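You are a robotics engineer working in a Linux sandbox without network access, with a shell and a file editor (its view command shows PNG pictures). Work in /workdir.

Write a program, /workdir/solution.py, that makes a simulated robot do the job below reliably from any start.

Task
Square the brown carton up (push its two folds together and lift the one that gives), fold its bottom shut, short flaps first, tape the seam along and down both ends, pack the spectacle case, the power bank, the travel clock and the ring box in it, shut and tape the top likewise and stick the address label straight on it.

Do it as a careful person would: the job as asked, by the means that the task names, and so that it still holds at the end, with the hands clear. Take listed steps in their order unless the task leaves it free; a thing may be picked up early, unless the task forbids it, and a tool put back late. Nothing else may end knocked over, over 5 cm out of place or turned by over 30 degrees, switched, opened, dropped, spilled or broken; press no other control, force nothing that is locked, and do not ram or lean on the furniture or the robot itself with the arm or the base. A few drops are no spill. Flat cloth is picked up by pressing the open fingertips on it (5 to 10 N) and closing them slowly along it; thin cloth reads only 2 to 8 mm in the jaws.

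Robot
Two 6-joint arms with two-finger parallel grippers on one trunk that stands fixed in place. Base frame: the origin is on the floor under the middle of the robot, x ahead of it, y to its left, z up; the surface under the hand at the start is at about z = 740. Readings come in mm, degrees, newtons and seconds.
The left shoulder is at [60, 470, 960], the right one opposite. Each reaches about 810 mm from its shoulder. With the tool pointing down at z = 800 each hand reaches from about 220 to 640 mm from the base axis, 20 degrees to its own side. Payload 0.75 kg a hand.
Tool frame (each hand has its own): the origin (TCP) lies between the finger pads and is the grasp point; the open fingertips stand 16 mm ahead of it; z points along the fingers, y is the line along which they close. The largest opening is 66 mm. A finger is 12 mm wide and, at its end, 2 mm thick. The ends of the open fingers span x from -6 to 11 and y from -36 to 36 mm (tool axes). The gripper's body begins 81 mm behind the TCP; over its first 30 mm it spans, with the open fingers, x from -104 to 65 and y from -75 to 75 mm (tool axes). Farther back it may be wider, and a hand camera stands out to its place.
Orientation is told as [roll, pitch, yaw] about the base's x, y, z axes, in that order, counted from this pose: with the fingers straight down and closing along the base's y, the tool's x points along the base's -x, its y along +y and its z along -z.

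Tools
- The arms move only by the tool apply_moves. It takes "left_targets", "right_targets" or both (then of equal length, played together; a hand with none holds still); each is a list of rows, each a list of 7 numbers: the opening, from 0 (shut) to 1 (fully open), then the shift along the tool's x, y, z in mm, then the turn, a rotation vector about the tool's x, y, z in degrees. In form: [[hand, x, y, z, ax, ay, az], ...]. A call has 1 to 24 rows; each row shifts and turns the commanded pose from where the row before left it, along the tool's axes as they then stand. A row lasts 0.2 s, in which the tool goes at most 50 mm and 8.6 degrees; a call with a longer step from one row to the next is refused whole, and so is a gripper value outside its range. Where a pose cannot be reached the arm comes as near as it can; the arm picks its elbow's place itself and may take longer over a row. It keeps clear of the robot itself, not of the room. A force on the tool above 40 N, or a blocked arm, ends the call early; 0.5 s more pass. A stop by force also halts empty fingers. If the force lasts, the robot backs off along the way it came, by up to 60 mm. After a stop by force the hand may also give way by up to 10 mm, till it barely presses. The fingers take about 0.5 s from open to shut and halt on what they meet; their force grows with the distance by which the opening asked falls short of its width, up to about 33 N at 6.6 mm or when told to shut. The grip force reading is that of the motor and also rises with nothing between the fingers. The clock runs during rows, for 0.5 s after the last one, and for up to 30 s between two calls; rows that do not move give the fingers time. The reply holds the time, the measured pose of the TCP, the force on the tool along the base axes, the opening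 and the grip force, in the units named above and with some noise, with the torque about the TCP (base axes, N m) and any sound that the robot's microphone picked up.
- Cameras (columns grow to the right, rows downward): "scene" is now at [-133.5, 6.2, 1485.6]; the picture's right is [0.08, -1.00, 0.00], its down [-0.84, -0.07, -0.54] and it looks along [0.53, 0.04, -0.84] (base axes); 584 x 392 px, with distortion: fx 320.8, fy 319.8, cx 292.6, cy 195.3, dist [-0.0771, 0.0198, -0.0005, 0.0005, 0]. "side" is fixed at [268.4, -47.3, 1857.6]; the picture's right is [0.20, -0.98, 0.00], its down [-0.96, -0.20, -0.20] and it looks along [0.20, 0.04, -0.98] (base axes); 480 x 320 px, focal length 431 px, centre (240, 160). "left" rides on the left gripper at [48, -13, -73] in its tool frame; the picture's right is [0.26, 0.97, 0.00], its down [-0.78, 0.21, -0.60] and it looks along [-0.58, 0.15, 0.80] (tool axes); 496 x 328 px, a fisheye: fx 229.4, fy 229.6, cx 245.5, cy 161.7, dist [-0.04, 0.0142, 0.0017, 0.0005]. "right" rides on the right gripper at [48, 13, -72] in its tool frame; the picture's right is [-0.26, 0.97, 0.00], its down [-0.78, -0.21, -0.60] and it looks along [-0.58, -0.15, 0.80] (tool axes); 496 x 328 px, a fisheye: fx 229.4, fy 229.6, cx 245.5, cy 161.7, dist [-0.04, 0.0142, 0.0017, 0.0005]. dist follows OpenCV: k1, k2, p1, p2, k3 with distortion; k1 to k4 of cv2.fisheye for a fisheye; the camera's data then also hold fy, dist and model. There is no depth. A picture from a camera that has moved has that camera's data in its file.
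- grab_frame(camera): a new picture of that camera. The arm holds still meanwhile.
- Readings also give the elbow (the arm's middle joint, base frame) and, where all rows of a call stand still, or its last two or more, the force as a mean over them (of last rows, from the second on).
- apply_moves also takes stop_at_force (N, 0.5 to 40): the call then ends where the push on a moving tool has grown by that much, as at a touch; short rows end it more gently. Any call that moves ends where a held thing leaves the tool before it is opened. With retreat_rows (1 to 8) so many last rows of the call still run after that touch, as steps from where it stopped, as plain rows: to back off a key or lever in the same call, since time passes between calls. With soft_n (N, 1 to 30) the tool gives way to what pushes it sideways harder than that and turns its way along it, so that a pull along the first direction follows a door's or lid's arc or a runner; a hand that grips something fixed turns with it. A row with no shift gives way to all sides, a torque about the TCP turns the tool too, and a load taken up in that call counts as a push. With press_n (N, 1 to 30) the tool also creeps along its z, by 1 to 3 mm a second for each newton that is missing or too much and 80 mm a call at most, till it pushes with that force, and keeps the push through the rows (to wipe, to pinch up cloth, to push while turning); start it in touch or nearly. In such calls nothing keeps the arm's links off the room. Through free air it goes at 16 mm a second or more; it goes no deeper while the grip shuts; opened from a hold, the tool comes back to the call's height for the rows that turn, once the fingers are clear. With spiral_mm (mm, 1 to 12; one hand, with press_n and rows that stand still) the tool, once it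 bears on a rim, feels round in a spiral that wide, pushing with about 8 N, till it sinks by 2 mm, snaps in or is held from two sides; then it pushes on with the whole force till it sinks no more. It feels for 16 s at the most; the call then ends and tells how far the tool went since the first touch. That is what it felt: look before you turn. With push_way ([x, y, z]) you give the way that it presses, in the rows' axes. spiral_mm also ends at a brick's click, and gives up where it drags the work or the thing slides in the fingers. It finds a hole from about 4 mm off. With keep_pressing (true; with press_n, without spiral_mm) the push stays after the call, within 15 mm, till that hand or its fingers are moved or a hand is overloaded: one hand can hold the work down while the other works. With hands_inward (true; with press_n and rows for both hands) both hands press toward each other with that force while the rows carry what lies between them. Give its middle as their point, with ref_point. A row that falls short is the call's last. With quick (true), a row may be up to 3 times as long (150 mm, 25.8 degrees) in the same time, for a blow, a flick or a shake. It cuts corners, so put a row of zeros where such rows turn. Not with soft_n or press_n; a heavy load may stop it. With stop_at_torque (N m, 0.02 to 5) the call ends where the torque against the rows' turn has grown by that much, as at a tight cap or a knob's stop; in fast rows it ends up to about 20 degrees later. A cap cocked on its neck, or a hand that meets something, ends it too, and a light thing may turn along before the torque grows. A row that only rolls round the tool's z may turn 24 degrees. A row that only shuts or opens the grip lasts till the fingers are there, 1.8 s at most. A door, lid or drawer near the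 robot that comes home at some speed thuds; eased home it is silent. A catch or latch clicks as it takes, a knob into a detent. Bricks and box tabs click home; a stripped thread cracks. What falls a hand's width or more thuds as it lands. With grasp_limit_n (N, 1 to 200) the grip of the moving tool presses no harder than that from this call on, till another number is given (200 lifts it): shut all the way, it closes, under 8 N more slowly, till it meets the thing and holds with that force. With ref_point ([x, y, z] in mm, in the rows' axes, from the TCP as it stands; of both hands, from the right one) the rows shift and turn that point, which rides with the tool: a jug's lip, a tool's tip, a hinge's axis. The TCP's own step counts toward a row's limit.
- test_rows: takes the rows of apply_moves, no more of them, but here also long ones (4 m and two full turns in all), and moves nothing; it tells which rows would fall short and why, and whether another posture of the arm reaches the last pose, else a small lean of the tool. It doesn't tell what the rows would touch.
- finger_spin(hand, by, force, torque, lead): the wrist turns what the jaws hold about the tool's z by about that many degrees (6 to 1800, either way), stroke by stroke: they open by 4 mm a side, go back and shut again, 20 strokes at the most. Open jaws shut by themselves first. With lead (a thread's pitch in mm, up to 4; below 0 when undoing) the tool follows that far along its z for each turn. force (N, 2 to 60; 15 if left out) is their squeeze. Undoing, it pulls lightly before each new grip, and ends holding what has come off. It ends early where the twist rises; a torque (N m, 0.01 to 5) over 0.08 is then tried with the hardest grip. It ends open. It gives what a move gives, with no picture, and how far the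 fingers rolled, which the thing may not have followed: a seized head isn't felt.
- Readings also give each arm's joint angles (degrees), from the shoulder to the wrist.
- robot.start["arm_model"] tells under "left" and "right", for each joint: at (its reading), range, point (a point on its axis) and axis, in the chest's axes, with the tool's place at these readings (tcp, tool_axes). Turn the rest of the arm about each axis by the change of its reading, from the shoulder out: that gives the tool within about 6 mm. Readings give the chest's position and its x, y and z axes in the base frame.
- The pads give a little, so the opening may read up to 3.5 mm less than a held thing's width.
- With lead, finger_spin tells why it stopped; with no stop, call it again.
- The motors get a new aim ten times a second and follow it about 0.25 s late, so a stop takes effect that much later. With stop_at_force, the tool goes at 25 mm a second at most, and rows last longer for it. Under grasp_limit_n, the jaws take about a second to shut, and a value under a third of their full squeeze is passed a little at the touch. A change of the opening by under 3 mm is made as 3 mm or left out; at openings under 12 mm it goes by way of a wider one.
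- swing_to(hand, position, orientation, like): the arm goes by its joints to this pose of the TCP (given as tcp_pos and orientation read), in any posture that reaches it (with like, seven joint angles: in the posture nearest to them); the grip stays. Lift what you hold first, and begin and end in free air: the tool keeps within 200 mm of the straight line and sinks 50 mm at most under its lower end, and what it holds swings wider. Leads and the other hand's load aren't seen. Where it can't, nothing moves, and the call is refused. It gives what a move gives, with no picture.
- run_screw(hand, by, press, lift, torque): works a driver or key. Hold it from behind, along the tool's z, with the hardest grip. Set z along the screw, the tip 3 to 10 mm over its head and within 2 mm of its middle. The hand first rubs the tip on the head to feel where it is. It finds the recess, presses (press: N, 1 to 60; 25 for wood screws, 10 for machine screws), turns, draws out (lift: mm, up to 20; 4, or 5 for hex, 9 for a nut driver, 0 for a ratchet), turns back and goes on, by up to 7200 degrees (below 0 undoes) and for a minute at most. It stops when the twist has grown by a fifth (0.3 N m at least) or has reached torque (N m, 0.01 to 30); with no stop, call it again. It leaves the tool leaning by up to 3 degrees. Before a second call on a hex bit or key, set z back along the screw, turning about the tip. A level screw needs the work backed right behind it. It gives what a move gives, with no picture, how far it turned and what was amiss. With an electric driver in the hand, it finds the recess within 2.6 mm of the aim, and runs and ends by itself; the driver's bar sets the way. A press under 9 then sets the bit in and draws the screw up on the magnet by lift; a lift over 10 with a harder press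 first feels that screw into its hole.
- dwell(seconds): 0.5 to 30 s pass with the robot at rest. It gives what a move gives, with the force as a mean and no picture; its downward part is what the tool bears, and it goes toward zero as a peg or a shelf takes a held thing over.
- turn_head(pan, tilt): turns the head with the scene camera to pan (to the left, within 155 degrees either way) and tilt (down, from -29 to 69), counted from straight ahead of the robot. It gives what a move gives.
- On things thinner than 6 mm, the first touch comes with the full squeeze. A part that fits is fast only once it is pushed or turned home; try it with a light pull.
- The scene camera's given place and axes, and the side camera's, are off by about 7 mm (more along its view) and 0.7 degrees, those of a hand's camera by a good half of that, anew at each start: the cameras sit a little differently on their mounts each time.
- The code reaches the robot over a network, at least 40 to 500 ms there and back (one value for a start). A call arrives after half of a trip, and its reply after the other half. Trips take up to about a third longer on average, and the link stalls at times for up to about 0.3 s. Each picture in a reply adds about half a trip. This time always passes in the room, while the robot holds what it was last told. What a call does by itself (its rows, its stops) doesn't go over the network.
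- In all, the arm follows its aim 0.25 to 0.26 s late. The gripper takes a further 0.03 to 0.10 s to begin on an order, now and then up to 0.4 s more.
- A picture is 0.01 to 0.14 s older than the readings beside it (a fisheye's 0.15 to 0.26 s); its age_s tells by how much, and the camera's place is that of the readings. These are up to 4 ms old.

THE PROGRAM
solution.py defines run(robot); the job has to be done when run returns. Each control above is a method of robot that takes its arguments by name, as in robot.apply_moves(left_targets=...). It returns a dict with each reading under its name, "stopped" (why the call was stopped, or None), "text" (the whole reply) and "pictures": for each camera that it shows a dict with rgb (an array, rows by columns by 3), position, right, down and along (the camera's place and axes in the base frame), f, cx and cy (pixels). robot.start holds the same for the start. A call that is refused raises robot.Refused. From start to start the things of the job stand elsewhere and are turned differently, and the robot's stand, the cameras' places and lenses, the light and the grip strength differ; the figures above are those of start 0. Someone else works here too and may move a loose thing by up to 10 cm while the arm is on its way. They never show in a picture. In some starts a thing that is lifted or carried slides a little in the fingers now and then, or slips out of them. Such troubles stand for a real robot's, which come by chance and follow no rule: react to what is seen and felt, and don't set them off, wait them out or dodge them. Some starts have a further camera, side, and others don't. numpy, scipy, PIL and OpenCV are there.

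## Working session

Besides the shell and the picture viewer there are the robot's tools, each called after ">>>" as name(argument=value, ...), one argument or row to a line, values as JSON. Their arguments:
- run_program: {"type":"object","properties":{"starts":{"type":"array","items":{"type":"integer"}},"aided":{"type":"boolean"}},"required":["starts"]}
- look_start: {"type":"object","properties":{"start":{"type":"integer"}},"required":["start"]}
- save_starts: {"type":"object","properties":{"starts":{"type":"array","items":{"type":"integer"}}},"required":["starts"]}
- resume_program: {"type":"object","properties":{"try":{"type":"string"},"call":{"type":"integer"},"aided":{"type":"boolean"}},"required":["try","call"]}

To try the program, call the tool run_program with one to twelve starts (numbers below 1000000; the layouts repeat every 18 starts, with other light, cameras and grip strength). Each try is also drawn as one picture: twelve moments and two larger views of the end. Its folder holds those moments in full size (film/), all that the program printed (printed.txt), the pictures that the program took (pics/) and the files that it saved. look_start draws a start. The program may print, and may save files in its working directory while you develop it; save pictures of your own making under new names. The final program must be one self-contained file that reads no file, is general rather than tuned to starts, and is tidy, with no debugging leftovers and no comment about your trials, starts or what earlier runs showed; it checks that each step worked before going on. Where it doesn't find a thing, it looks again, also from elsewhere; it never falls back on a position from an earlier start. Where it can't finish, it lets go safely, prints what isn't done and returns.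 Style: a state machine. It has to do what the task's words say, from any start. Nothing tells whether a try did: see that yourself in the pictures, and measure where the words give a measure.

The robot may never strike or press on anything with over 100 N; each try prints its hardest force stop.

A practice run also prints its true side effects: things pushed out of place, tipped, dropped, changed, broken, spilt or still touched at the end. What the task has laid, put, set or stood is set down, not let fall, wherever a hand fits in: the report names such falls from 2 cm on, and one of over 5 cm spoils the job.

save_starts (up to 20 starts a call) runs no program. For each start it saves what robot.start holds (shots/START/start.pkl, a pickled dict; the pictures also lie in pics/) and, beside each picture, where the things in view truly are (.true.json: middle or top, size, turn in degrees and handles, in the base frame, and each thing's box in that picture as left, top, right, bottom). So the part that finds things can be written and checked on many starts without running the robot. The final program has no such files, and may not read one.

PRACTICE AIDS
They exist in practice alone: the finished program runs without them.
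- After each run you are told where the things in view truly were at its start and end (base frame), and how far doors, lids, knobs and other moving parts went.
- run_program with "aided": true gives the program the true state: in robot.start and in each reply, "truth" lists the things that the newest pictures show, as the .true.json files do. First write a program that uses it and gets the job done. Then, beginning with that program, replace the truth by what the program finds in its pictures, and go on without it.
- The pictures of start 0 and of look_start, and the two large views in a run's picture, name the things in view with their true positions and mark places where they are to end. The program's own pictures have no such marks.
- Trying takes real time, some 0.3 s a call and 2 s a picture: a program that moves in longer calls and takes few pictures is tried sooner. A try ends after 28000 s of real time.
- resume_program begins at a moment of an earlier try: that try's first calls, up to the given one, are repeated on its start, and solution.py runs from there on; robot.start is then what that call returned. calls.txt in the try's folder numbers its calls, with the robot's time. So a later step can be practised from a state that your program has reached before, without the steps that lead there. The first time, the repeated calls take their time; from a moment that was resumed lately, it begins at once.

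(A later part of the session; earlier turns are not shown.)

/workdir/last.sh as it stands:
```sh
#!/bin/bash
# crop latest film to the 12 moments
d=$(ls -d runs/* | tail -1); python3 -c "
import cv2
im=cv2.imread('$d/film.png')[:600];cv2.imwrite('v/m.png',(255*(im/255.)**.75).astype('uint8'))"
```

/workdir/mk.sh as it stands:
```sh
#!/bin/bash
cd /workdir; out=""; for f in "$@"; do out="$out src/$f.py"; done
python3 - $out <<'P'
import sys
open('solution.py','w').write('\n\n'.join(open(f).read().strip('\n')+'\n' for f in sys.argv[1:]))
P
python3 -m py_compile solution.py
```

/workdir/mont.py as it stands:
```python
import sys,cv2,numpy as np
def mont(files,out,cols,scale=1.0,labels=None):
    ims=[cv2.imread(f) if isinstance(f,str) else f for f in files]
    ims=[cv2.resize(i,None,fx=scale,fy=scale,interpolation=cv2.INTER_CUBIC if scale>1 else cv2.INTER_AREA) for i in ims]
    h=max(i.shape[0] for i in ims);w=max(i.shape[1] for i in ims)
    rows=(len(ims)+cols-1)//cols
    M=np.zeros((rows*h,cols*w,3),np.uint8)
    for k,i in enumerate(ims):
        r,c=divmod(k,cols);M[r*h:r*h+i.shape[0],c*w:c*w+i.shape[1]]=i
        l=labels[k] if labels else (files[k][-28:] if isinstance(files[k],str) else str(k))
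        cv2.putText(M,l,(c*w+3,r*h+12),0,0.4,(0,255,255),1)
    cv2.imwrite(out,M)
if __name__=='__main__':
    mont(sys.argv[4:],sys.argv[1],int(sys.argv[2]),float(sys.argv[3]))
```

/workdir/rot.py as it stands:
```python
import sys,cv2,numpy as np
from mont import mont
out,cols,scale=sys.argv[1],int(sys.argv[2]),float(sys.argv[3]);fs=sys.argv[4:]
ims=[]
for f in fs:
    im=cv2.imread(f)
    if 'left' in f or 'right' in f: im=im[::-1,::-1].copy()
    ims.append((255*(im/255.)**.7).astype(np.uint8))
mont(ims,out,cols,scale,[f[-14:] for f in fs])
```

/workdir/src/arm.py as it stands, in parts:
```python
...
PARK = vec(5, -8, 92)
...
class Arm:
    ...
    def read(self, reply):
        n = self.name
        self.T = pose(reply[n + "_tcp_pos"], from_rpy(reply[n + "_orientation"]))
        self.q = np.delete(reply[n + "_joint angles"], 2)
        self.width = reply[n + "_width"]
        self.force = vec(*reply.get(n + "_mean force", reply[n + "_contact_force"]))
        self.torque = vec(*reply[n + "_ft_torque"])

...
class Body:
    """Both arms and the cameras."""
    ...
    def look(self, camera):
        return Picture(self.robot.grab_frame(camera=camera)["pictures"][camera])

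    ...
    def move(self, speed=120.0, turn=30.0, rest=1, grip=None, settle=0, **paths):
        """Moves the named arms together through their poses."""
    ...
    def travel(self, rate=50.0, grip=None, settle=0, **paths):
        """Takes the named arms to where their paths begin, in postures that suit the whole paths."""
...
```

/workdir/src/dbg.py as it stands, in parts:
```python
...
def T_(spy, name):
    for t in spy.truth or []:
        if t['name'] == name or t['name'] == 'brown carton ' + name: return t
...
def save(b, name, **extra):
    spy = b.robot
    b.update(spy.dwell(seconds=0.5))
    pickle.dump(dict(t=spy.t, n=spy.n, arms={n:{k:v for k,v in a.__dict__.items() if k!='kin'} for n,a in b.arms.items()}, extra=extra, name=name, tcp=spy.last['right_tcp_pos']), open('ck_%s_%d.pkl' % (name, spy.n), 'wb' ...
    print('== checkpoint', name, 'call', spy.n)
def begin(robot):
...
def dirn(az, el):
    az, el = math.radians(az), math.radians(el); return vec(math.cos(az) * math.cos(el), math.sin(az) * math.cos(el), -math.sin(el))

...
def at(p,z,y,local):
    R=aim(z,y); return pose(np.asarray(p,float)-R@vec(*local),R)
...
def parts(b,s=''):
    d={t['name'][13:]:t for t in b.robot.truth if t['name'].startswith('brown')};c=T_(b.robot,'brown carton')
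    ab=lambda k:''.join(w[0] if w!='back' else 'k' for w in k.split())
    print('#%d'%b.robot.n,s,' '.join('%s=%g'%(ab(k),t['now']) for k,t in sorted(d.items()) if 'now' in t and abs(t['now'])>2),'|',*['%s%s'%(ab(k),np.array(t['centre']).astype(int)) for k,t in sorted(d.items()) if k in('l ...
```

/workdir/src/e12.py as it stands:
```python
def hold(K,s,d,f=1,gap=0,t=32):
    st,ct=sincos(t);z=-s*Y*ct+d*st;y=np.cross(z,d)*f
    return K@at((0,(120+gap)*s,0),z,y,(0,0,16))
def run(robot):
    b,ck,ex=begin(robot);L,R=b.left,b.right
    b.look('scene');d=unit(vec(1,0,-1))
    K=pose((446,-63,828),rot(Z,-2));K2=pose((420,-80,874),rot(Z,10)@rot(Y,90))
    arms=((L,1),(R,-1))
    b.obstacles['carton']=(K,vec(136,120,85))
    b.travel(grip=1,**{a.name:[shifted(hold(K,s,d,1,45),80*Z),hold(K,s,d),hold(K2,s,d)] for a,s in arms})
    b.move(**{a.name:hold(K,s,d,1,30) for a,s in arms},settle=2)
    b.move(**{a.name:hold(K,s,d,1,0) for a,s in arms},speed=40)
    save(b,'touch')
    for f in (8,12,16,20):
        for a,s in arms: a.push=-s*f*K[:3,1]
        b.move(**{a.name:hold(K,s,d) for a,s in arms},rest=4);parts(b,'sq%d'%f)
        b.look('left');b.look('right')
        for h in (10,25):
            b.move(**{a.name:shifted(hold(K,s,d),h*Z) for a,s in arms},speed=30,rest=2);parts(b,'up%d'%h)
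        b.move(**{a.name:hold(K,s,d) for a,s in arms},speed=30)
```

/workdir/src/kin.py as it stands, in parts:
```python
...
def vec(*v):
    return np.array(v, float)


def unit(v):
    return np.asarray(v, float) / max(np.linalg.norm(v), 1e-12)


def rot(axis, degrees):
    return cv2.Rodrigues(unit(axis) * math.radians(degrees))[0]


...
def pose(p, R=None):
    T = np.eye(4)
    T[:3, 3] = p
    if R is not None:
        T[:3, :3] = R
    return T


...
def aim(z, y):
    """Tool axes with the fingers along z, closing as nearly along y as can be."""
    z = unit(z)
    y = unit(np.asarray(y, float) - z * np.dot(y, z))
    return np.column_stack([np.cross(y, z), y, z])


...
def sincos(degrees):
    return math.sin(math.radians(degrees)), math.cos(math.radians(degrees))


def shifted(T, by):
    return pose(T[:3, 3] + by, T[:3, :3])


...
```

>>> resume_program(
  try="runs/029_start10",
  call=54,
  aided=true,
)

```text
start 10: the program ran to its end; ended at 138 s after 36 calls; force stops 0; side effects: parcel right is still touched; parcel left is still touched; picture: runs/033_start10/film.png
truly, at the start (base frame, mm): brown carton middle [445.0, 45.0, 742.0], turned -90.0 degrees; spectacle case middle [487.0, 369.0, 757.0], turned -67.0 degrees; brown carton inside top [400.0, 45.0, 828.0], turned -90.0 degrees; power bank middle [599.0, 281.0, 751.0], turned -61.0 degrees; travel clock middle [296.0, 381.0, 753.0], turned -83.0 degrees; ring box middle [384.0, 406.0, 757.0], turned -53.0 degrees; address label middle [605.0, -410.0, 815.0], turned -90.0 degrees; brown carton front bottom flap middle [351.0, 45.0, 742.0], turned to 0.0 degrees (shut 90.0, open 0.0); brown carton back bottom flap middle [351.0, -125.0, 752.0], turned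 to 0.0 degrees (shut 90.0, open 0.0); brown carton left bottom flap middle [355.0, 80.0, 749.0], turned to 0.0 degrees (shut 90.0, open 0.0); brown carton left wall middle [445.0, 80.0, 749.0], turned to 2.0 degrees (shut 90.0, open 0.0); brown carton back wall middle [445.0, -125.0, 752.0], turned to 178.0 degrees (shut 90.0, open 0.0); brown carton front top flap middle [539.0, 45.0, 742.0], turned to 0.0 degrees (shut 90.0, open 0.0); brown carton left top flap middle [535.0, 80.0, 749.0], turned to 0.0 degrees (shut 90.0, open 0.0); brown carton back top flap middle [539.0, -125.0, 752.0], turned to 0.0 degrees (shut 90.0, open 0.0); red tape gun middle [411.0, -396.0, 769.0], turned 45.0 degrees
truly, at the end (base frame, mm): brown carton middle [457.0, -75.0, 788.0], turned -105.0 degrees; spectacle case middle [487.0, 369.0, 757.0], turned -67.0 degrees; brown carton inside top [405.0, -96.0, 868.0], turned -105.0 degrees; power bank middle [599.0, 281.0, 751.0], turned -61.0 degrees; travel clock middle [296.0, 381.0, 753.0], turned -83.0 degrees; ring box middle [384.0, 406.0, 757.0], turned -53.0 degrees; address label middle [605.0, -410.0, 815.0], turned -90.0 degrees; brown carton right wall middle [433.0, -165.0, 827.0], turned to 126.1 degrees (shut 90.0, open 0.0); brown carton right bottom flap middle [346.0, -143.0, 826.0], turned to -0.0 degrees (shut 90.0, open 0.0); brown carton left bottom flap middle [403.0, 75.0, 919.0], turned to 0.0 degrees (shut 90.0, open 0.0); brown carton left wall middle [490.0, 52.0, 919.0], turned to 126.1 degrees (shut 90.0, open 0.0); brown carton right top flap middle [520.0, -188.0, 826.0], turned to -0.0 degrees (shut 90.0, open 0.0); brown carton front bottom flap middle [366.0, -51.0, 789.0], turned to 0.9 degrees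 (shut 90.0, open 0.0); brown carton back bottom flap middle [375.0, -15.0, 957.0], turned to 0.0 degrees (shut 90.0, open 0.0); brown carton back wall middle [466.0, -39.0, 957.0], turned to 53.9 degrees (shut 90.0, open 0.0); brown carton front top flap middle [548.0, -99.0, 788.0], turned to 0.1 degrees (shut 90.0, open 0.0)
truly, parts that move: brown carton front bottom flap turns from 90 (shut) to 0 (open) degrees: 0 at the start, 0 to 1 on the way, 0.9 at the end; brown carton back bottom flap turns from 90 (shut) to 0 (open) degrees: 0 at the start, 0 to 0 on the way, 0 at the end; brown carton left bottom flap turns from 90 (shut) to 0 (open) degrees: 0 at the start, 0 to 0 on the way, 0 at the end; brown carton left wall turns from 90 (shut) to 0 (open) degrees: 2 at the start, 2 to 126.1 on the way, 126.1 at the end; brown carton back wall turns from 90 (shut) to 0 (open) degrees: 178 at the start, 53.9 to 178 on the way, 53.9 at the end; brown carton front top flap turns from 90 (shut) to 0 (open) degrees: 0 at the start, 0 to 0.1 on the way, 0.1 at the end; brown carton left top flap turns from 90 (shut) to 0 (open) degrees: 0 at the start, 0 to 0 on the way, 0 at the end; brown carton back top flap turns from 90 (shut) to 0 (open) degrees: 0 at the start, 0 to 0 on the way, 0 at the end
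resumed /workdir/runs/029_start10/ck_square_54.pkl
== checkpoint touch call 66
#67 sq8 kw=89.3 lw=90.7 rw=90.7 | lw[451  65 829] rw[ 432 -178  829] ([441.0, -58.0, 742.0], -95.0, 0) | l lag[-1.  1. -0.] F[-2.  8.  5.] | r lag[ 1. -3. -0.] F[-3. -8.  3.]
#70 up10 kw=88.5 lw=91.5 rw=91.5 | lw[451  65 829] rw[ 431 -177  829] ([441.0, -58.0, 742.0], -95.0, 0) | l lag[2. 1. 2.] F[ 8.  2. -9.] | r lag[ 3. -4.  1.] F[  7.  -3. -10.]
#71 up25 kw=88.4 lw=91.6 rw=91.6 | lw[452  65 829] rw[ 431 -178  829] ([441.0, -59.0, 742.0], -95.0, 0) | l lag[2. 1. 2.] F[ 9.  1. -9.] | r lag[ 5. -4.  1.] F[  8.  -3. -10.]
#73 sq12 kw=87.2 lw=92.8 rw=92.8 | lw[456  65 828] rw[ 430 -177  829] ([442.0, -60.0, 742.0], -96.0, 0) | l lag[ 2.  2. -0.] F[-4. 15.  5.] | r lag[ 3. -4. -1.] F[-10. -13.   7.]
#76 up10 kw=86.9 lw=93.1 rw=93.1 | lw[456  65 828] rw[ 430 -177  829] ([443.0, -61.0, 742.0], -96.0, 0) | l lag[3. 1. 3.] F[ 10.   4. -10.] | r lag[ 4. -4.  0.] F[  7.  -7. -10.]
#77 up25 kw=86.5 lw=93.5 rw=93.5 | lw[458  64 828] rw[ 430 -178  829] ([443.0, -63.0, 742.0], -97.0, 0) | l lag[3. 1. 4.] F[ 9.  5. -9.] | r lag[ 5. -4.  0.] F[  6.  -6. -10.]
#79 sq16 kw=59.9 lw=120.1 rw=120.1 | lw[483  56 908] rw[ 432 -168  827] ([454.0, -70.0, 782.0], -103.0, 20) | l lag[12. 16. -5.] F[-5.  7.  4.] | r lag[ 11. -15.  -4.] F[-7. -6.  5.]
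#82 up10 kw=59.2 lw=120.8 rw=120.8 | lw[480  55 911] rw[ 432 -168  827] ([453.0, -71.0, 784.0], -102.0, 21) | l lag[15. 16. -3.] F[ 8. -4. -9.] | r lag[ 12. -17.  -4.] F[  7.   2. -10.]
#83 up25 kw=59.5 lw=120.5 rw=120.5 | lw[477  52 913] rw[ 431 -170  828] ([451.0, -72.0, 785.0], -102.0, 21) | l lag[15. 16. -3.] F[ 8. -4. -9.] | r lag[ 12. -16.  -3.] F[  8.   2. -10.]
#85 sq20 kw=54.7 lw=125.3 rw=125.3 | lw[489  52 919] rw[ 433 -165  827] ([457.0, -74.0, 788.0], -104.0, 23) | l lag[17. 20. -8.] F[-4.  6.  4.] | r lag[ 13. -20.  -6.] F[-8. -6.  7.]
#88 up10 kw=54.9 lw=125.1 rw=125.1 | lw[485  51 920] rw[ 433 -167  827] ([455.0, -74.0, 789.0], -104.0, 23) | l lag[18. 20. -5.] F[ 9. -3. -9.] | r lag[ 15. -20.  -4.] F[  8.   1. -10.]
#89 up25 kw=55.4 lw=124.6 rw=124.6 | lw[480  49 923] rw[ 432 -169  827] ([453.0, -75.0, 790.0], -103.0, 24) | l lag[19. 20. -5.] F[ 9. -4. -8.] | r lag[ 14. -20.  -5.] F[ 8.  2. -9.]
```

```bash
cd /workdir; d=$(ls -d runs/* | tail -1); python3 rot.py v/m.png 2 1 $(ls $d/pics/*_[lr]*.png | tail -2)
```

```text
(no output)
```

View /workdir/v/m.png

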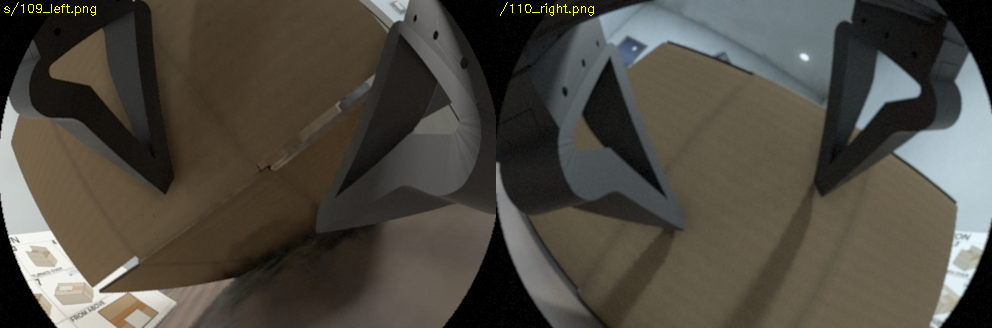

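```bash
cd /workdir; python3 - <<'E'
s=open('src/e12.py').read()
i=s.index("    b.obstacles")
s=s[:i]+'''    def go(v,label,speed=30,rest=1,t=32):
        b.move(**{a.name:shifted(hold(K,s,d,t=t),vec(*v)) for a,s in arms},speed=speed,rest=rest);parts(b,label)
    for a,s in arms: a.push=-s*8*K[:3,1]
    go((0,0,0),'sq',rest=3)
    go((15,0,0),'x15');go((0,0,0),'x0');go((-15,0,0),'x-15');go((0,0,0),'x0')
    go((0,0,30),'fast up',speed=200,rest=0);go((0,0,30),'stay');go((0,0,0),'down')
    go((0,0,0),'t10',t=10);go((0,0,20),'up',t=10);b.look('left');b.look('right');go((0,0,0),'down',t=10)
    go((0,0,0),'t55',t=55);go((0,0,20),'up',t=55);go((0,0,0),'down',t=55)
'''
open('src/e12.py','w').write(s)
E
./mk.sh kin cam arm dbg e12
```

```text
(no output)
```

>>> resume_program(
  try="runs/033_start10",
  call=66,
  aided=true,
)

```text
start 10: the program ran to its end; ended at 133 s after 17 calls; force stops 0; side effects: parcel right is still touched; parcel left is still touched; parcel back bottom is still touched; picture: runs/034_start10/film.png
truly, at the start (base frame, mm): brown carton middle [445.0, 45.0, 742.0], turned -90.0 degrees; spectacle case middle [487.0, 369.0, 757.0], turned -67.0 degrees; brown carton inside top [400.0, 45.0, 828.0], turned -90.0 degrees; power bank middle [599.0, 281.0, 751.0], turned -61.0 degrees; travel clock middle [296.0, 381.0, 753.0], turned -83.0 degrees; ring box middle [384.0, 406.0, 757.0], turned -53.0 degrees; address label middle [605.0, -410.0, 815.0], turned -90.0 degrees; brown carton front bottom flap middle [351.0, 45.0, 742.0], turned to 0.0 degrees (shut 90.0, open 0.0); brown carton back bottom flap middle [351.0, -125.0, 752.0], turned to 0.0 degrees (shut 90.0, open 0.0); brown carton left bottom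 flap middle [355.0, 80.0, 749.0], turned to 0.0 degrees (shut 90.0, open 0.0); brown carton left wall middle [445.0, 80.0, 749.0], turned to 2.0 degrees (shut 90.0, open 0.0); brown carton back wall middle [445.0, -125.0, 752.0], turned to 178.0 degrees (shut 90.0, open 0.0); brown carton front top flap middle [539.0, 45.0, 742.0], turned to 0.0 degrees (shut 90.0, open 0.0); brown carton left top flap middle [535.0, 80.0, 749.0], turned to 0.0 degrees (shut 90.0, open 0.0); brown carton back top flap middle [539.0, -125.0, 752.0], turned to 0.0 degrees (shut 90.0, open 0.0); red tape gun middle [411.0, -396.0, 769.0], turned 45.0 degrees
truly, at the end (base frame, mm): brown carton middle [457.0, -53.0, 746.0], turned -91.0 degrees; spectacle case middle [487.0, 369.0, 757.0], turned -67.0 degrees; power bank middle [599.0, 281.0, 751.0], turned -61.0 degrees; travel clock middle [296.0, 381.0, 753.0], turned -83.0 degrees; ring box middle [384.0, 406.0, 757.0], turned -53.0 degrees; address label middle [605.0, -410.0, 815.0], turned -90.0 degrees; brown carton left wall middle [460.0, 64.0, 829.0], turned to 84.4 degrees (shut 90.0, open 0.0); brown carton right wall middle [454.0, -180.0, 837.0], turned to 84.4 degrees (shut 90.0, open 0.0); brown carton right bottom flap middle [364.0, -177.0, 837.0], turned to -0.0 degrees (shut 90.0, open 0.0); brown carton left bottom flap middle [370.0, 65.0, 828.0], turned to 1.5 degrees (shut 90.0, open 0.0); brown carton left top flap middle [550.0, 61.0, 829.0], turned to 0.0 degrees (shut 90.0, open 0.0); brown carton right top flap middle [544.0, -182.0, 837.0], turned to -0.0 degrees (shut 90.0, open 0.0); brown carton back wall middle [457.0, -63.0, 920.0], turned to 95.6 degrees (shut 90.0, open 0.0); brown carton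 back bottom flap middle [363.0, -61.0, 917.0], turned to 3.9 degrees (shut 90.0, open 0.0); brown carton front bottom flap middle [363.0, -51.0, 747.0], turned to 0.9 degrees (shut 90.0, open 0.0); brown carton front top flap middle [551.0, -55.0, 747.0], turned to 0.5 degrees (shut 90.0, open 0.0)
truly, parts that move: brown carton front bottom flap turns from 90 (shut) to 0 (open) degrees: 0 at the start, 0 to 1 on the way, 0.9 at the end; brown carton back bottom flap turns from 90 (shut) to 0 (open) degrees: 0 at the start, 0 to 3.9 on the way, 3.9 at the end; brown carton left bottom flap turns from 90 (shut) to 0 (open) degrees: 0 at the start, 0 to 1.5 on the way, 1.5 at the end; brown carton left wall turns from 90 (shut) to 0 (open) degrees: 2 at the start, 2 to 93.5 on the way, 84.4 at the end; brown carton back wall turns from 90 (shut) to 0 (open) degrees: 178 at the start, 86.5 to 178 on the way, 95.6 at the end; brown carton front top flap turns from 90 (shut) to 0 (open) degrees: 0 at the start, 0 to 0.5 on the way, 0.5 at the end; brown carton left top flap turns from 90 (shut) to 0 (open) degrees: 0 at the start, 0 to 0 on the way, 0 at the end; brown carton back top flap turns from 90 (shut) to 0 (open) degrees: 0 at the start, 0 to 0 on the way, 0 at the end
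workdir/runs/033_start10/ck_touch_66.pkl
#68 sq kw=89.2 lw=90.8 rw=90.8 | lw[452  65 829] rw[ 433 -178  829] ([442.0, -58.0, 742.0], -94.0, 0) | l lag[-0.  2. -1.] F[-1.  8.  4.] | r lag[ 2. -3.  0.] F[-7. -9.  3.]
#69 x15 kw=87.8 lw=92.2 rw=92.2 | lw[455  66 829] rw[ 431 -176  829] ([443.0, -58.0, 742.0], -96.0, 0) | l lag[ 2.  2. -0.] F[-8. 12.  4.] | r lag[ 4. -4. -0.] F[-11.  -9.   6.]
#70 x0 kw=87.8 lw=92.2 rw=92.2 | lw[455  65 829] rw[ 432 -177  829] ([443.0, -59.0, 742.0], -95.0, 0) | l lag[3. 1. 1.] F[11. -2. -8.] | r lag[ 4. -4.  0.] F[ 9. -2. -9.]
#71 x-15 kw=87.9 lw=92.1 rw=92.1 | lw[455  63 829] rw[ 432 -180  829] ([443.0, -62.0, 742.0], -95.0, 0) | l lag[2. 2. 1.] F[10. -0. -8.] | r lag[ 3. -3. -1.] F[  9.  -1. -10.]
#72 x0 kw=87.6 lw=92.4 rw=92.4 | lw[455  64 829] rw[ 431 -179  829] ([443.0, -61.0, 742.0], -96.0, 0) | l lag[ 3.  2. -1.] F[-8. 11.  4.] | r lag[ 3. -2. -0.] F[-10.  -9.   5.]
#73 fast up kw=87.6 lw=92.4 rw=92.4 | lw[455  64 829] rw[ 431 -179  829] ([443.0, -61.0, 742.0], -96.0, 0) | l lag[3. 1. 2.] F[ 9. -1. -8.] | r lag[ 4. -3.  2.] F[ 8. -2. -9.]
#74 stay kw=87.7 lw=92.3 rw=92.3 | lw[455  63 829] rw[ 431 -179  829] ([443.0, -61.0, 742.0], -96.0, 0) | l lag[4. 1. 2.] F[ 8. -2. -8.] | r lag[ 4. -3.  1.] F[ 8. -1. -9.]
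#75 down kw=87.6 lw=92.4 rw=92.4 | lw[455  64 829] rw[ 431 -179  829] ([443.0, -61.0, 742.0], -96.0, 0) | l lag[ 2.  2. -1.] F[-6.  9.  5.] | r lag[ 3. -2. -1.] F[-8. -6.  7.]
#76 t10 kw=86.5 lw=93.5 rw=93.5 | lw[455  63 828] rw[ 431 -179  829] ([442.0, -63.0, 742.0], -96.0, 0) | l lag[3. 1. 1.] F[-8.  9.  6.] | r lag[ 3. -3.  0.] F[-10.  -7.   8.]
#77 up kw=86.6 lw=93.4 rw=93.4 | lw[458  63 843] rw[ 431 -180  845] ([436.0, -63.0, 758.0], -96.0, 5) | l lag[3. 1. 6.] F[  9.  -0. -10.] | r lag[ 4. -3.  2.] F[  9.  -1. -11.]
#80 down kw=86.5 lw=93.5 rw=93.5 | lw[456  63 829] rw[ 432 -179  829] ([443.0, -63.0, 742.0], -96.0, 0) | l lag[3. 1. 1.] F[-8.  9.  6.] | r lag[ 2. -3. -0.] F[-9. -7.  8.]
#81 t55 kw=96.4 lw=83.6 rw=83.6 | lw[459  64 828] rw[ 464 -180  830] ([461.0, -49.0, 743.0], -89.0, 0) | l lag[-1.  1.  1.] F[-1. 10. -8.] | r lag[ 0. -1.  2.] F[ -0.  -9. -11.]
#82 up kw=99.1 lw=80.9 rw=80.9 | lw[460  64 829] rw[ 453 -178  851] ([457.0, -52.0, 753.0], -91.0, 5) | l lag[0. 1. 2.] F[-1.  9. -7.] | r lag[ 1. -3. -0.] F[ 0. -6. -9.]
#83 down kbf=3.9 kw=95.6 lw=84.4 rw=84.4 | lw[460  64 829] rw[ 454 -180  837] ([457.0, -53.0, 746.0], -91.0, 2) | l lag[-1.  1. -3.] F[-3. 11.  7.] | r lag[ 1. -2. -1.] F[-2. -9.  6.]
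```

```bash
cd /workdir
cat > src/e12.py <<'E'
def hold(K,s,d,f=1,gap=0,t=32):
    st,ct=sincos(t);z=-s*Y*ct+d*st;y=np.cross(z,d)*f
    return K@at((0,(120+gap)*s,0),z,y,(0,0,16))
def run(robot):
    b,ck,ex=begin(robot);L,R=b.left,b.right
    b.look('scene');d=unit(vec(1,0,-1))
    arms=((L,1),(R,-1))
    def where():
        l,r=T_(b.robot,'left wall'),T_(b.robot,'right wall');v=np.subtract(l['centre'],r['centre'])
        return pose(np.add(l['centre'],r['centre'])/2+vec(-8,0,3),rot(Z,math.degrees(math.atan2(-v[0],v[1]))))
    for f,ts in ((-1,(40,32,24,16,8)),(1,(24,18,12,6))):
        K=where();b.obstacles['carton']=(K,vec(136,120,85))
        b.travel(grip=1,**{a.name:[shifted(hold(K,s,d,f,45),80*Z),hold(K,s,d,f),hold(K,s,d,f,t=5)] for a,s in arms})
        for t in ts:
            K=where()
            b.move(**{a.name:hold(K,s,d,f,20,t) for a,s in arms},settle=2)
            b.move(**{a.name:hold(K,s,d,f,0,t) for a,s in arms},speed=40)
            for a,s in arms: a.push=-s*7*K[:3,1]
            b.move(**{a.name:hold(K,s,d,f,0,t) for a,s in arms},rest=3)
            b.move(**{a.name:shifted(hold(K,s,d,f,0,t),20*Z) for a,s in arms},speed=40);parts(b,'f%d t%d'%(f,t))
            b.robot.dwell(seconds=3);parts(b,'   3s')
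            b.move(**{a.name:hold(K,s,d,f,0,t) for a,s in arms},speed=40)
            for a,s in arms: a.push=np.zeros(3)
            b.move(**{a.name:hold(K,s,d,f,20,t) for a,s in arms},speed=40)
        b.move(**{a.name:shifted(hold(K,s,d,f,45),80*Z) for a,s in arms})
E
./mk.sh kin cam arm dbg e12
```

```text
(no output)
```

>>> resume_program(
  try="runs/029_start10",
  call=54,
  aided=true,
)

```text
start 10: the program crashed; ended at 159 s after 41 calls; force stops 1, the hardest at 40 N; side effects: parcel gun is still touched; picture: runs/035_start10/film.png
truly, at the start (base frame, mm): brown carton middle [445.0, 45.0, 742.0], turned -90.0 degrees; spectacle case middle [487.0, 369.0, 757.0], turned -67.0 degrees; brown carton inside top [400.0, 45.0, 828.0], turned -90.0 degrees; power bank middle [599.0, 281.0, 751.0], turned -61.0 degrees; travel clock middle [296.0, 381.0, 753.0], turned -83.0 degrees; ring box middle [384.0, 406.0, 757.0], turned -53.0 degrees; address label middle [605.0, -410.0, 815.0], turned -90.0 degrees; brown carton front bottom flap middle [351.0, 45.0, 742.0], turned to 0.0 degrees (shut 90.0, open 0.0); brown carton back bottom flap middle [351.0, -125.0, 752.0], turned to 0.0 degrees (shut 90.0, open 0.0); brown carton left bottom flap middle [355.0, 80.0, 749.0], turned to 0.0 degrees (shut 90.0, open 0.0); brown carton left wall middle [445.0, 80.0, 749.0], turned to 2.0 degrees (shut 90.0, open 0.0); brown carton back wall middle [445.0, -125.0, 752.0], turned to 178.0 degrees (shut 90.0, open 0.0); brown carton front top flap middle [539.0, 45.0, 742.0], turned to 0.0 degrees (shut 90.0, open 0.0); brown carton left top flap middle [535.0, 80.0, 749.0], turned to 0.0 degrees (shut 90.0, open 0.0); brown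 carton back top flap middle [539.0, -125.0, 752.0], turned to 0.0 degrees (shut 90.0, open 0.0); red tape gun middle [411.0, -396.0, 769.0], turned 45.0 degrees
truly, at the end (base frame, mm): brown carton middle [464.0, -56.0, 742.0], turned -81.0 degrees; spectacle case middle [487.0, 369.0, 757.0], turned -67.0 degrees; power bank middle [599.0, 281.0, 751.0], turned -61.0 degrees; travel clock middle [296.0, 381.0, 753.0], turned -83.0 degrees; ring box middle [384.0, 406.0, 757.0], turned -53.0 degrees; address label middle [605.0, -410.0, 815.0], turned -90.0 degrees; brown carton left wall middle [446.0, 57.0, 828.0], turned to 84.5 degrees (shut 90.0, open 0.0); brown carton right wall middle [486.0, -184.0, 828.0], turned to 84.5 degrees (shut 90.0, open 0.0); brown carton left top flap middle [534.0, 71.0, 828.0], turned to 0.0 degrees (shut 90.0, open 0.0); brown carton right bottom flap middle [397.0, -198.0, 828.0], turned to 0.6 degrees (shut 90.0, open 0.0); brown carton right top flap middle [574.0, -169.0, 828.0], turned to -0.0 degrees (shut 90.0, open 0.0); brown carton left bottom flap middle [357.0, 42.0, 828.0], turned to 0.0 degrees (shut 90.0, open 0.0); brown carton back wall middle [467.0, -71.0, 915.0], turned to 95.5 degrees (shut 90.0, open 0.0); red tape gun middle [476.0, -403.0, 769.0], turned 59.0 degrees; brown carton back bottom flap middle [374.0, -87.0, 915.0], turned to 0.0 degrees (shut 90.0, open 0.0); brown carton back top flap middle [560.0, -56.0, 915.0], turned to 0.0 degrees (shut 90.0, open 0.0)
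truly, parts that move: brown carton front bottom flap turns from 90 (shut) to 0 (open) degrees: 0 at the start, 0 to 1 on the way, 0.9 at the end; brown carton back bottom flap turns from 90 (shut) to 0 (open) degrees: 0 at the start, 0 to 0 on the way, 0 at the end; brown carton left bottom flap turns from 90 (shut) to 0 (open) degrees: 0 at the start, 0 to 0 on the way, 0 at the end; brown carton left wall turns from 90 (shut) to 0 (open) degrees: 2 at the start, 2 to 95.3 on the way, 84.5 at the end; brown carton back wall turns from 90 (shut) to 0 (open) degrees: 178 at the start, 84.7 to 178 on the way, 95.5 at the end; brown carton front top flap turns from 90 (shut) to 0 (open) degrees: 0 at the start, 0 to 0.1 on the way, 0.1 at the end; brown carton left top flap turns from 90 (shut) to 0 (open) degrees: 0 at the start, 0 to 0 on the way, 0 at the end; brown carton back top flap turns from 90 (shut) to 0 (open) degrees: 0 at the start, 0 to 0 on the way, 0 at the end
resumed /workdir/runs/029_start10/ck_square_54.pkl
#65 f-1 t40 kw=119.6 lw=60.4 rw=60.4 | lw[450  52 828] rw[ 475 -174  916] ([461.0, -50.0, 786.0], -83.0, 22) | l lag[ 9.  7. -1.] F[ 8. -4. -8.] | r lag[ 6. -9.  0.] F[  7.   3. -10.]
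#66    3s kw=119.6 lw=60.4 rw=60.4 | lw[450  52 828] rw[ 475 -174  915] ([461.0, -50.0, 785.0], -84.0, 21) | l lag[ 9.  7. -1.] F[ 8. -4. -8.] | r lag[ 6. -9.  0.] F[  7.   3. -10.]
#73 f-1 t32 kw=117.8 lw=62.2 rw=62.2 | lw[449  58 828] rw[ 498 -166  909] ([470.0, -44.0, 783.0], -78.0, 20) | l lag[ 7.  7. -0.] F[ 7. -3. -8.] | r lag[ 6. -7.  2.] F[  9.   1. -10.]
#74    3s kw=117.8 lw=62.2 rw=62.2 | lw[449  58 828] rw[ 497 -166  910] ([470.0, -44.0, 783.0], -78.0, 20) | l lag[ 7.  7. -0.] F[ 7. -3. -8.] | r lag[ 6. -7.  2.] F[  9.   1. -10.]
#80 f-1 t24 kw=91.2 lw=88.8 rw=88.8 | lw[445  69 840] rw[ 487 -171  839] ([466.0, -49.0, 753.0], -80.0, 0) | l lag[ 0. -3.  7.] F[  7.   5. -12.] | r lag[-2.  5.  7.] F[ 12.  -9. -10.]
#81    3s kw=91.2 lw=88.8 rw=88.8 | lw[444  70 840] rw[ 487 -170  840] ([465.0, -49.0, 753.0], -80.0, 0) | l lag[ 0. -3.  7.] F[  7.   5. -12.] | r lag[-2.  5.  7.] F[ 12.  -9. -10.]
#91 f-1 t16 kw=84.8 lw=95.2 rw=95.2 | lw[441  61 845] rw[ 481 -178  830] ([462.0, -61.0, 751.0], -81.0, 4) | l lag[5. 2. 4.] F[  6.   0. -10.] | r lag[ 2.  7. 15.] F[13. -3. -9.]
#92    3s kw=84.7 lw=95.3 rw=95.3 | lw[441  62 845] rw[ 481 -178  831] ([462.0, -61.0, 751.0], -81.0, 3) | l lag[5. 2. 4.] F[  6.   0. -10.] | r lag[ 2.  7. 15.] F[13. -3. -9.]
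stopped: stopped in row 3 (right hand): the force on the tool passed its limit at 40 N (the readings are from after the stop); the commanded pose is now the measured one
Traceback (most recent call last):
  File "solution.py", line 502, in run
    b.move(**{a.name:hold(K,s,d,f,20,t) for a,s in arms},settle=2)
    ~~~~~~^^^^^^^^^^^^^^^^^^^^^^^^^^^^^^^^^^^^^^^^^^^^^^^^^^^^^^^^
  File "solution.py", line 339, in move
    done = self.play(steps, **options)
  File "solution.py", line 316, in play
    raise Failed("an arm was stopped")
<run_path>.Failed: an arm was stopped
```

```bash
cd /workdir
cat > src/e13.py <<'E'
def pinch(K,s,z,w=0,back=0,end=-1,f=1):
    R=aim(z,f*Y);return K@pose(vec(end*95,s*118,w)-(16+back)*R[:,2],R)
def carry(b,frames,zs,w=0,end=-1,f=1):
    L,R=b.left,b.right;arms=((L,1,zs[0]),(R,-1,zs[1]))
    P={a.name:[pinch(frames[0],s,z,w,75,end,f)]+[pinch(K,s,z,w,0,end,f) for K in frames]+[pinch(frames[-1],s,z,w,60,end,f)] for a,s,z in arms}
    b.obstacles['carton']=(frames[0],vec(136,120,85));b.travel(grip=1,settle=2,**P)
    b.look('left');b.look('right')
    b.move(**{n:p[1] for n,p in P.items()},speed=60,settle=2)
    b.move(**{n:p[1] for n,p in P.items()},grip=0,rest=5);parts(b,'pinched %s %s'%(L.width,R.width));b.look('scene')
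    b.move(**{n:p[2:-1] for n,p in P.items()},speed=60,turn=20,rest=2);b.look('scene');parts(b,'there')
    b.move(**{n:p[-2] for n,p in P.items()},grip=.6,rest=4);parts(b,'open')
    b.move(**{n:p[-1] for n,p in P.items()},speed=60);b.look('scene');parts(b,'off')
def where(b):
    l,r=T_(b.robot,'left wall'),T_(b.robot,'right wall');v=np.subtract(l['centre'],r['centre'])
    return np.add(l['centre'],r['centre'])/2,math.degrees(math.atan2(-v[0],v[1]))
def run(robot):
    b,ck,ex=begin(robot);L,R=b.left,b.right
    b.look('scene')
    K=lambda c,yaw,a:pose(c,rot(Z,yaw)@rot(Y,a))
    z=dirn(0,20)
    carry(b,[K((446,-62,828),-2,0),K((446,-62,870),0,0),K((425,-45,905),0,22),K((400,-25,912),0,45),K((375,-10,905),0,68),K((355,0,888),0,90),K((355,0,874),0,90)],(z,z),35)
    save(b,'stood')
    c,yaw=where(b);c[2]=876
    carry(b,[K(c,yaw,90),K(c+15*Z,yaw,90),K((380,-50,891),25,90),K((400,-100,891),50,90),K((400,-100,874),50,90)],(dirn(0,15),dirn(0,-15)))
    save(b,'yawed')
E
./mk.sh kin cam arm dbg e13
```

```text
(no output)
```

>>> resume_program(
  try="runs/029_start10",
  call=54,
  aided=true,
)

```text
start 10: the program ran to its end; ended at 161 s after 43 calls; force stops 0; side effects: none; picture: runs/036_start10/film.png
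truly, at the start (base frame, mm): brown carton middle [445.0, 45.0, 742.0], turned -90.0 degrees; spectacle case middle [487.0, 369.0, 757.0], turned -67.0 degrees; brown carton inside top [400.0, 45.0, 828.0], turned -90.0 degrees; power bank middle [599.0, 281.0, 751.0], turned -61.0 degrees; travel clock middle [296.0, 381.0, 753.0], turned -83.0 degrees; ring box middle [384.0, 406.0, 757.0], turned -53.0 degrees; address label middle [605.0, -410.0, 815.0], turned -90.0 degrees; brown carton front bottom flap middle [351.0, 45.0, 742.0], turned to 0.0 degrees (shut 90.0, open 0.0); brown carton back bottom flap middle [351.0, -125.0, 752.0], turned to 0.0 degrees (shut 90.0, open 0.0); brown carton left bottom flap middle [355.0, 80.0, 749.0], turned to 0.0 degrees (shut 90.0, open 0.0); brown carton left wall middle [445.0, 80.0, 749.0], turned to 2.0 degrees (shut 90.0, open 0.0); brown carton back wall middle [445.0, -125.0, 752.0], turned to 178.0 degrees (shut 90.0, open 0.0); brown carton front top flap middle [539.0, 45.0, 742.0], turned to 0.0 degrees (shut 90.0, open 0.0); brown carton left top flap middle [535.0, 80.0, 749.0], turned to 0.0 degrees (shut 90.0, open 0.0); brown carton back top flap middle [539.0, -125.0, 752.0], turned to 0.0 degrees (shut 90.0, open 0.0); red tape gun middle [411.0, -396.0, 769.0], turned 45.0 degrees
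truly, at the end (base frame, mm): brown carton middle [461.0, -69.0, 742.0], turned -88.0 degrees; spectacle case middle [487.0, 369.0, 757.0], turned -67.0 degrees; power bank middle [599.0, 281.0, 751.0], turned -61.0 degrees; travel clock middle [296.0, 381.0, 753.0], turned -83.0 degrees; ring box middle [384.0, 406.0, 757.0], turned -53.0 degrees; address label middle [605.0, -410.0, 815.0], turned -90.0 degrees; brown carton back wall middle [463.0, -127.0, 905.0], turned to 110.1 degrees (shut 90.0, open 0.0); brown carton back top flap middle [557.0, -123.0, 905.0], turned to 0.0 degrees (shut 90.0, open 0.0); brown carton back bottom flap middle [370.0, -130.0, 906.0], turned to -0.9 degrees (shut 90.0, open 0.0); brown carton right wall middle [467.0, -219.0, 823.0], turned to 69.9 degrees (shut 90.0, open 0.0); brown carton left bottom flap middle [367.0, 20.0, 824.0], turned to 0.1 degrees (shut 90.0, open 0.0); brown carton right top flap middle [557.0, -216.0, 823.0], turned to -0.0 degrees (shut 90.0, open 0.0); brown carton right bottom flap middle [377.0, -223.0, 823.0], turned to -0.9 degrees (shut 90.0, open 0.0); brown carton left wall middle [457.0, 24.0, 824.0], turned to 69.9 degrees (shut 90.0, open 0.0); brown carton front bottom flap middle [367.0, -72.0, 742.0], turned to 0.9 degrees (shut 90.0, open 0.0); brown carton left top flap middle [547.0, 28.0, 824.0], turned to 0.0 degrees (shut 90.0, open 0.0)
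truly, parts that move: brown carton front bottom flap turns from 90 (shut) to 0 (open) degrees: 0 at the start, 0 to 1 on the way, 0.9 at the end; brown carton back bottom flap turns from 90 (shut) to 0 (open) degrees: 0 at the start, -0.9 to 0.7 on the way, -0.9 at the end; brown carton left bottom flap turns from 90 (shut) to 0 (open) degrees: 0 at the start, 0 to 0.1 on the way, 0.1 at the end; brown carton left wall turns from 90 (shut) to 0 (open) degrees: 2 at the start, 2 to 84.4 on the way, 69.9 at the end; brown carton back wall turns from 90 (shut) to 0 (open) degrees: 178 at the start, 95.6 to 178 on the way, 110.1 at the end; brown carton front top flap turns from 90 (shut) to 0 (open) degrees: 0 at the start, 0 to 0 on the way, 0 at the end; brown carton left top flap turns from 90 (shut) to 0 (open) degrees: 0 at the start, 0 to 0 on the way, 0 at the end; brown carton back top flap turns from 90 (shut) to 0 (open) degrees: 0 at the start, 0 to 0 on the way, 0 at the end
  53.4  11.9  14.6 126.7  50.5] 0
LIMIT left [ 41.8  53.5  11.9  14.4 126.4  50.6] 0
LIMIT left [ 42.   53.6  11.9  14.2 126.1  50.8] 0
LIMIT right [ 39.5  50.3  15.3  15.2 127.4  48.1] 0
LIMIT left [ 43.6  55.   11.9  12.8 123.   52. ] 8
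LIMIT left [ 43.7  55.7  11.9  12.7 122.3  52. ] 16
LIMIT left [ 43.9  56.3  11.9  12.7 121.6  52. ] 25
LIMIT left [ 44.1  57.   11.9  12.6 121.   52. ] 33
LIMIT left [ 44.2  57.6  11.9  12.6 120.3  52. ] 42
LIMIT left [ 44.4  58.2  11.9  12.5 119.7  52. ] 50
LIMIT left [ 44.5  58.8  11.9  12.5 119.1  52. ] 59
LIMIT left [ 44.6  59.4  11.9  12.4 118.5  52. ] 68
LIMIT left [ 44.6  59.4  11.9  12.4 118.5  52. ] 68
LIMIT left [ 44.6  59.4  11.9  12.4 118.5  52. ] 68
LIMIT left [ 44.6  59.4  11.9  12.4 118.5  52. ] 68
LIMIT left [ 44.6  59.4  11.9  12.4 118.5  52. ] 68
LIMIT left [ 44.6  59.4  11.9  12.4 118.5  52. ] 68
LIMIT left [ 44.6  59.4  11.9  12.4 118.5  52. ] 68
LIMIT left [ 44.6  59.4  11.9  12.4 118.5  52. ] 68
LIMIT left [ 44.6  59.4  11.9  12.4 118.5  52. ] 68
LIMIT left [ 44.6  59.4  11.9  12.4 118.5  52. ] 68
LIMIT left [ 44.6  59.4  11.9  12.4 118.5  52. ] 68
LIMIT left [ 44.6  59.4  11.9  12.4 118.5  52. ] 68
LIMIT left [ 44.6  59.4  11.9  12.4 118.5  52. ] 68
LIMIT left [ 44.6  59.4  11.9  12.4 118.5  52. ] 68
LIMIT left [ 44.6  59.4  11.9  12.4 118.5  52. ] 68
LIMIT left [ 44.6  59.4  11.9  12.4 118.5  52. ] 68
#90 pinched 0.0 0.0 kw=110.1 lw=69.9 rw=69.9 | lw[457  24 824] rw[ 467 -219  823] ([461.0, -69.0, 742.0], -88.0, 0) | l lag[ 46. -45.  21.] F[-1.  0.  1.] | r lag[-0.  0. -2.] F[-0. -1. -6.]
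LIMIT left [ 44.6  58.5  11.9  12.5 119.4  52.2] 71
LIMIT left [ 44.9  58.   11.9  12.9 119.5  54.2] 65
LIMIT left [ 45.3  57.6  11.9  13.4 119.4  56.8] 54
LIMIT left [ 45.8  57.3  11.9  13.8 119.2  59.5] 43
LIMIT left [ 46.2  56.9  11.9  14.2 119.   62.1] 32
LIMIT left [ 46.7  56.5  11.9  14.6 118.8  64.8] 21
LIMIT left [ 47.2  56.1  11.9  14.9 118.6  67.5] 10
#93 there kw=110.1 lw=69.9 rw=69.9 | lw[457  24 824] rw[ 467 -219  823] ([461.0, -69.0, 742.0], -88.0, 0) | l lag[-3.  7. -4.] F[ 11. -16.   5.] | r lag[ 0. -0.  0.] F[2. 2. 5.]
#94 open kw=110.1 lw=69.9 rw=69.9 | lw[457  24 824] rw[ 467 -219  823] ([461.0, -69.0, 742.0], -88.0, 0) | l lag[-3.  7. -5.] F[ 1. -2. -2.] | r lag[ 0. -1.  0.] F[-3. -1. -2.]
#96 off kw=110.1 lw=69.9 rw=69.9 | lw[457  24 824] rw[ 467 -219  823] ([461.0, -69.0, 742.0], -88.0, 0) | l lag[ 0.  4. -3.] F[-12.  17.  -8.] | r lag[-0.  1.  3.] F[-1.  0. -7.]
== checkpoint yawed call 97
```

```bash
cd /workdir; ./last.sh
```

```text
(no output)
```

View /workdir/v/m.png

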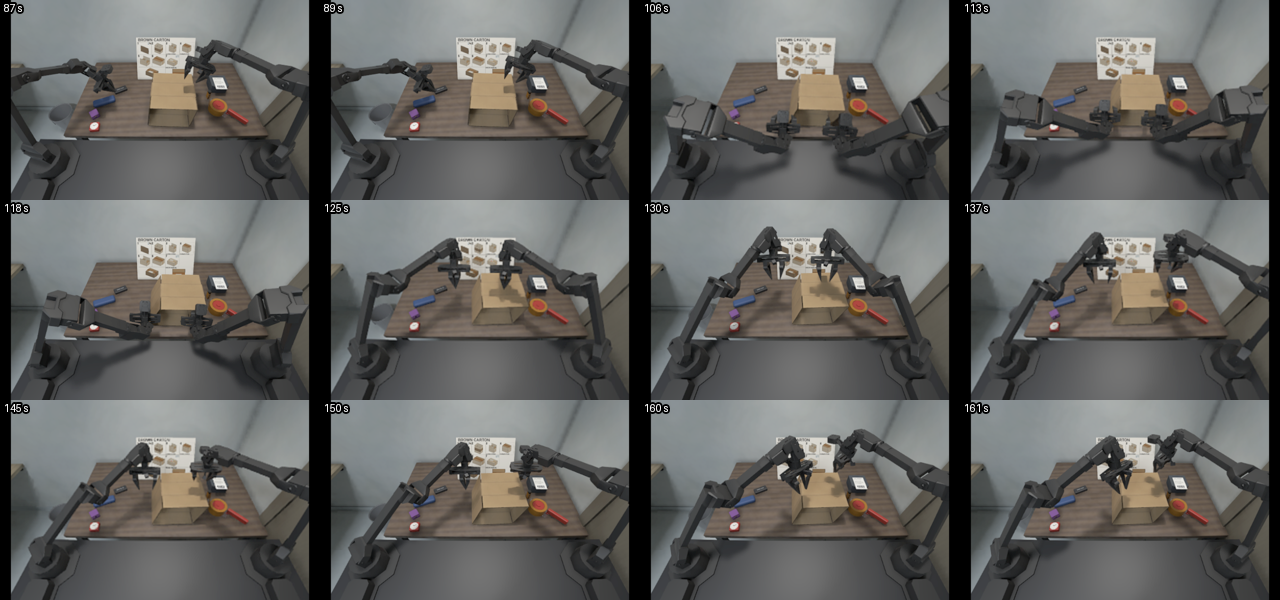

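```bash
cd /workdir; d=$(ls -d runs/* | tail -1); grep -v LIMIT $d/printed.txt | head -8|cut -c1-250; grep -n LIMIT $d/printed.txt | head -3; ls $d/pics/*.png; python3 rot.py v/m.png 2 1 $(ls $d/pics/*_[lr]*.png | head -2); grep -A3 -B3 "106\.\|107\." $d/calls.txt | head
```

```text
resumed /workdir/runs/029_start10/ck_square_54.pkl
ROOM left -7.2314984673303115 [ 86.9  30.6 108.1 -80.2  71.8 136.2]
ROOM right -7.2314984673303115 [ 87.4  19.3 131.2 -80.3  72.4 148.9]
#69 pinched 0.0 0.0 kw=112.8 lw=67.2 rw=67.2 | lw[453  31 823] rw[ 449 -212  821] ([451.0, -58.0, 742.0], -91.0, 0) | l lag[-0. -1.  2.] F[1. 1. 3.] | r lag[ 0. -1.  1.] F[-2. -6.  5.]
#73 there kw=110.1 lw=69.9 rw=69.9 | lw[457  24 824] rw[ 467 -219  823] ([461.0, -69.0, 742.0], -88.0, 0) | l lag[-0.  2. -6.] F[ 8. -7.  4.] | r lag[ 0. -0. -6.] F[5. 6. 4.]
#74 open kw=110.1 lw=69.9 rw=69.9 | lw[457  24 824] rw[ 467 -219  823] ([461.0, -69.0, 742.0], -88.0, 0) | l lag[-1.  1. -5.] F[ 11. -10.   4.] | r lag[ 0. -0. -6.] F[-2. -2. -1.]
#76 off kw=110.1 lw=69.9 rw=69.9 | lw[457  24 824] rw[ 467 -219  823] ([461.0, -69.0, 742.0], -88.0, 0) | l lag[-2.  8.  9.] F[-21.  12. -18.] | r lag[ 5.  4. 10.] F[1. 3. 2.]
== checkpoint stood call 77
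7:LIMIT left [ 40.   51.4  15.8  16.  127.3  48.1] 0
8:LIMIT left [ 39.7  52.5  11.9  16.6 130.1  48.8] 7
9:LIMIT left [ 39.7  52.5  11.9  16.6 130.1  48.8] 7
runs/036_start10/pics/072_scene.png
runs/036_start10/pics/083_left.png
runs/036_start10/pics/084_right.png
runs/036_start10/pics/090_scene.png
runs/036_start10/pics/094_scene.png
runs/036_start10/pics/097_scene.png
runs/036_start10/pics/105_left.png
runs/036_start10/pics/106_right.png
runs/036_start10/pics/114_scene.png
runs/036_start10/pics/116_scene.png
runs/036_start10/pics/119_scene.png
56 91.6 s apply_moves
57 97.3 s apply_moves
58 100.6 s apply_moves
59 106.0 s apply_moves
60 106.9 s apply_moves
61 107.9 s apply_moves
62 109.0 s apply_moves
63 110.0 s apply_moves
64 110.2 s grab_frame
```

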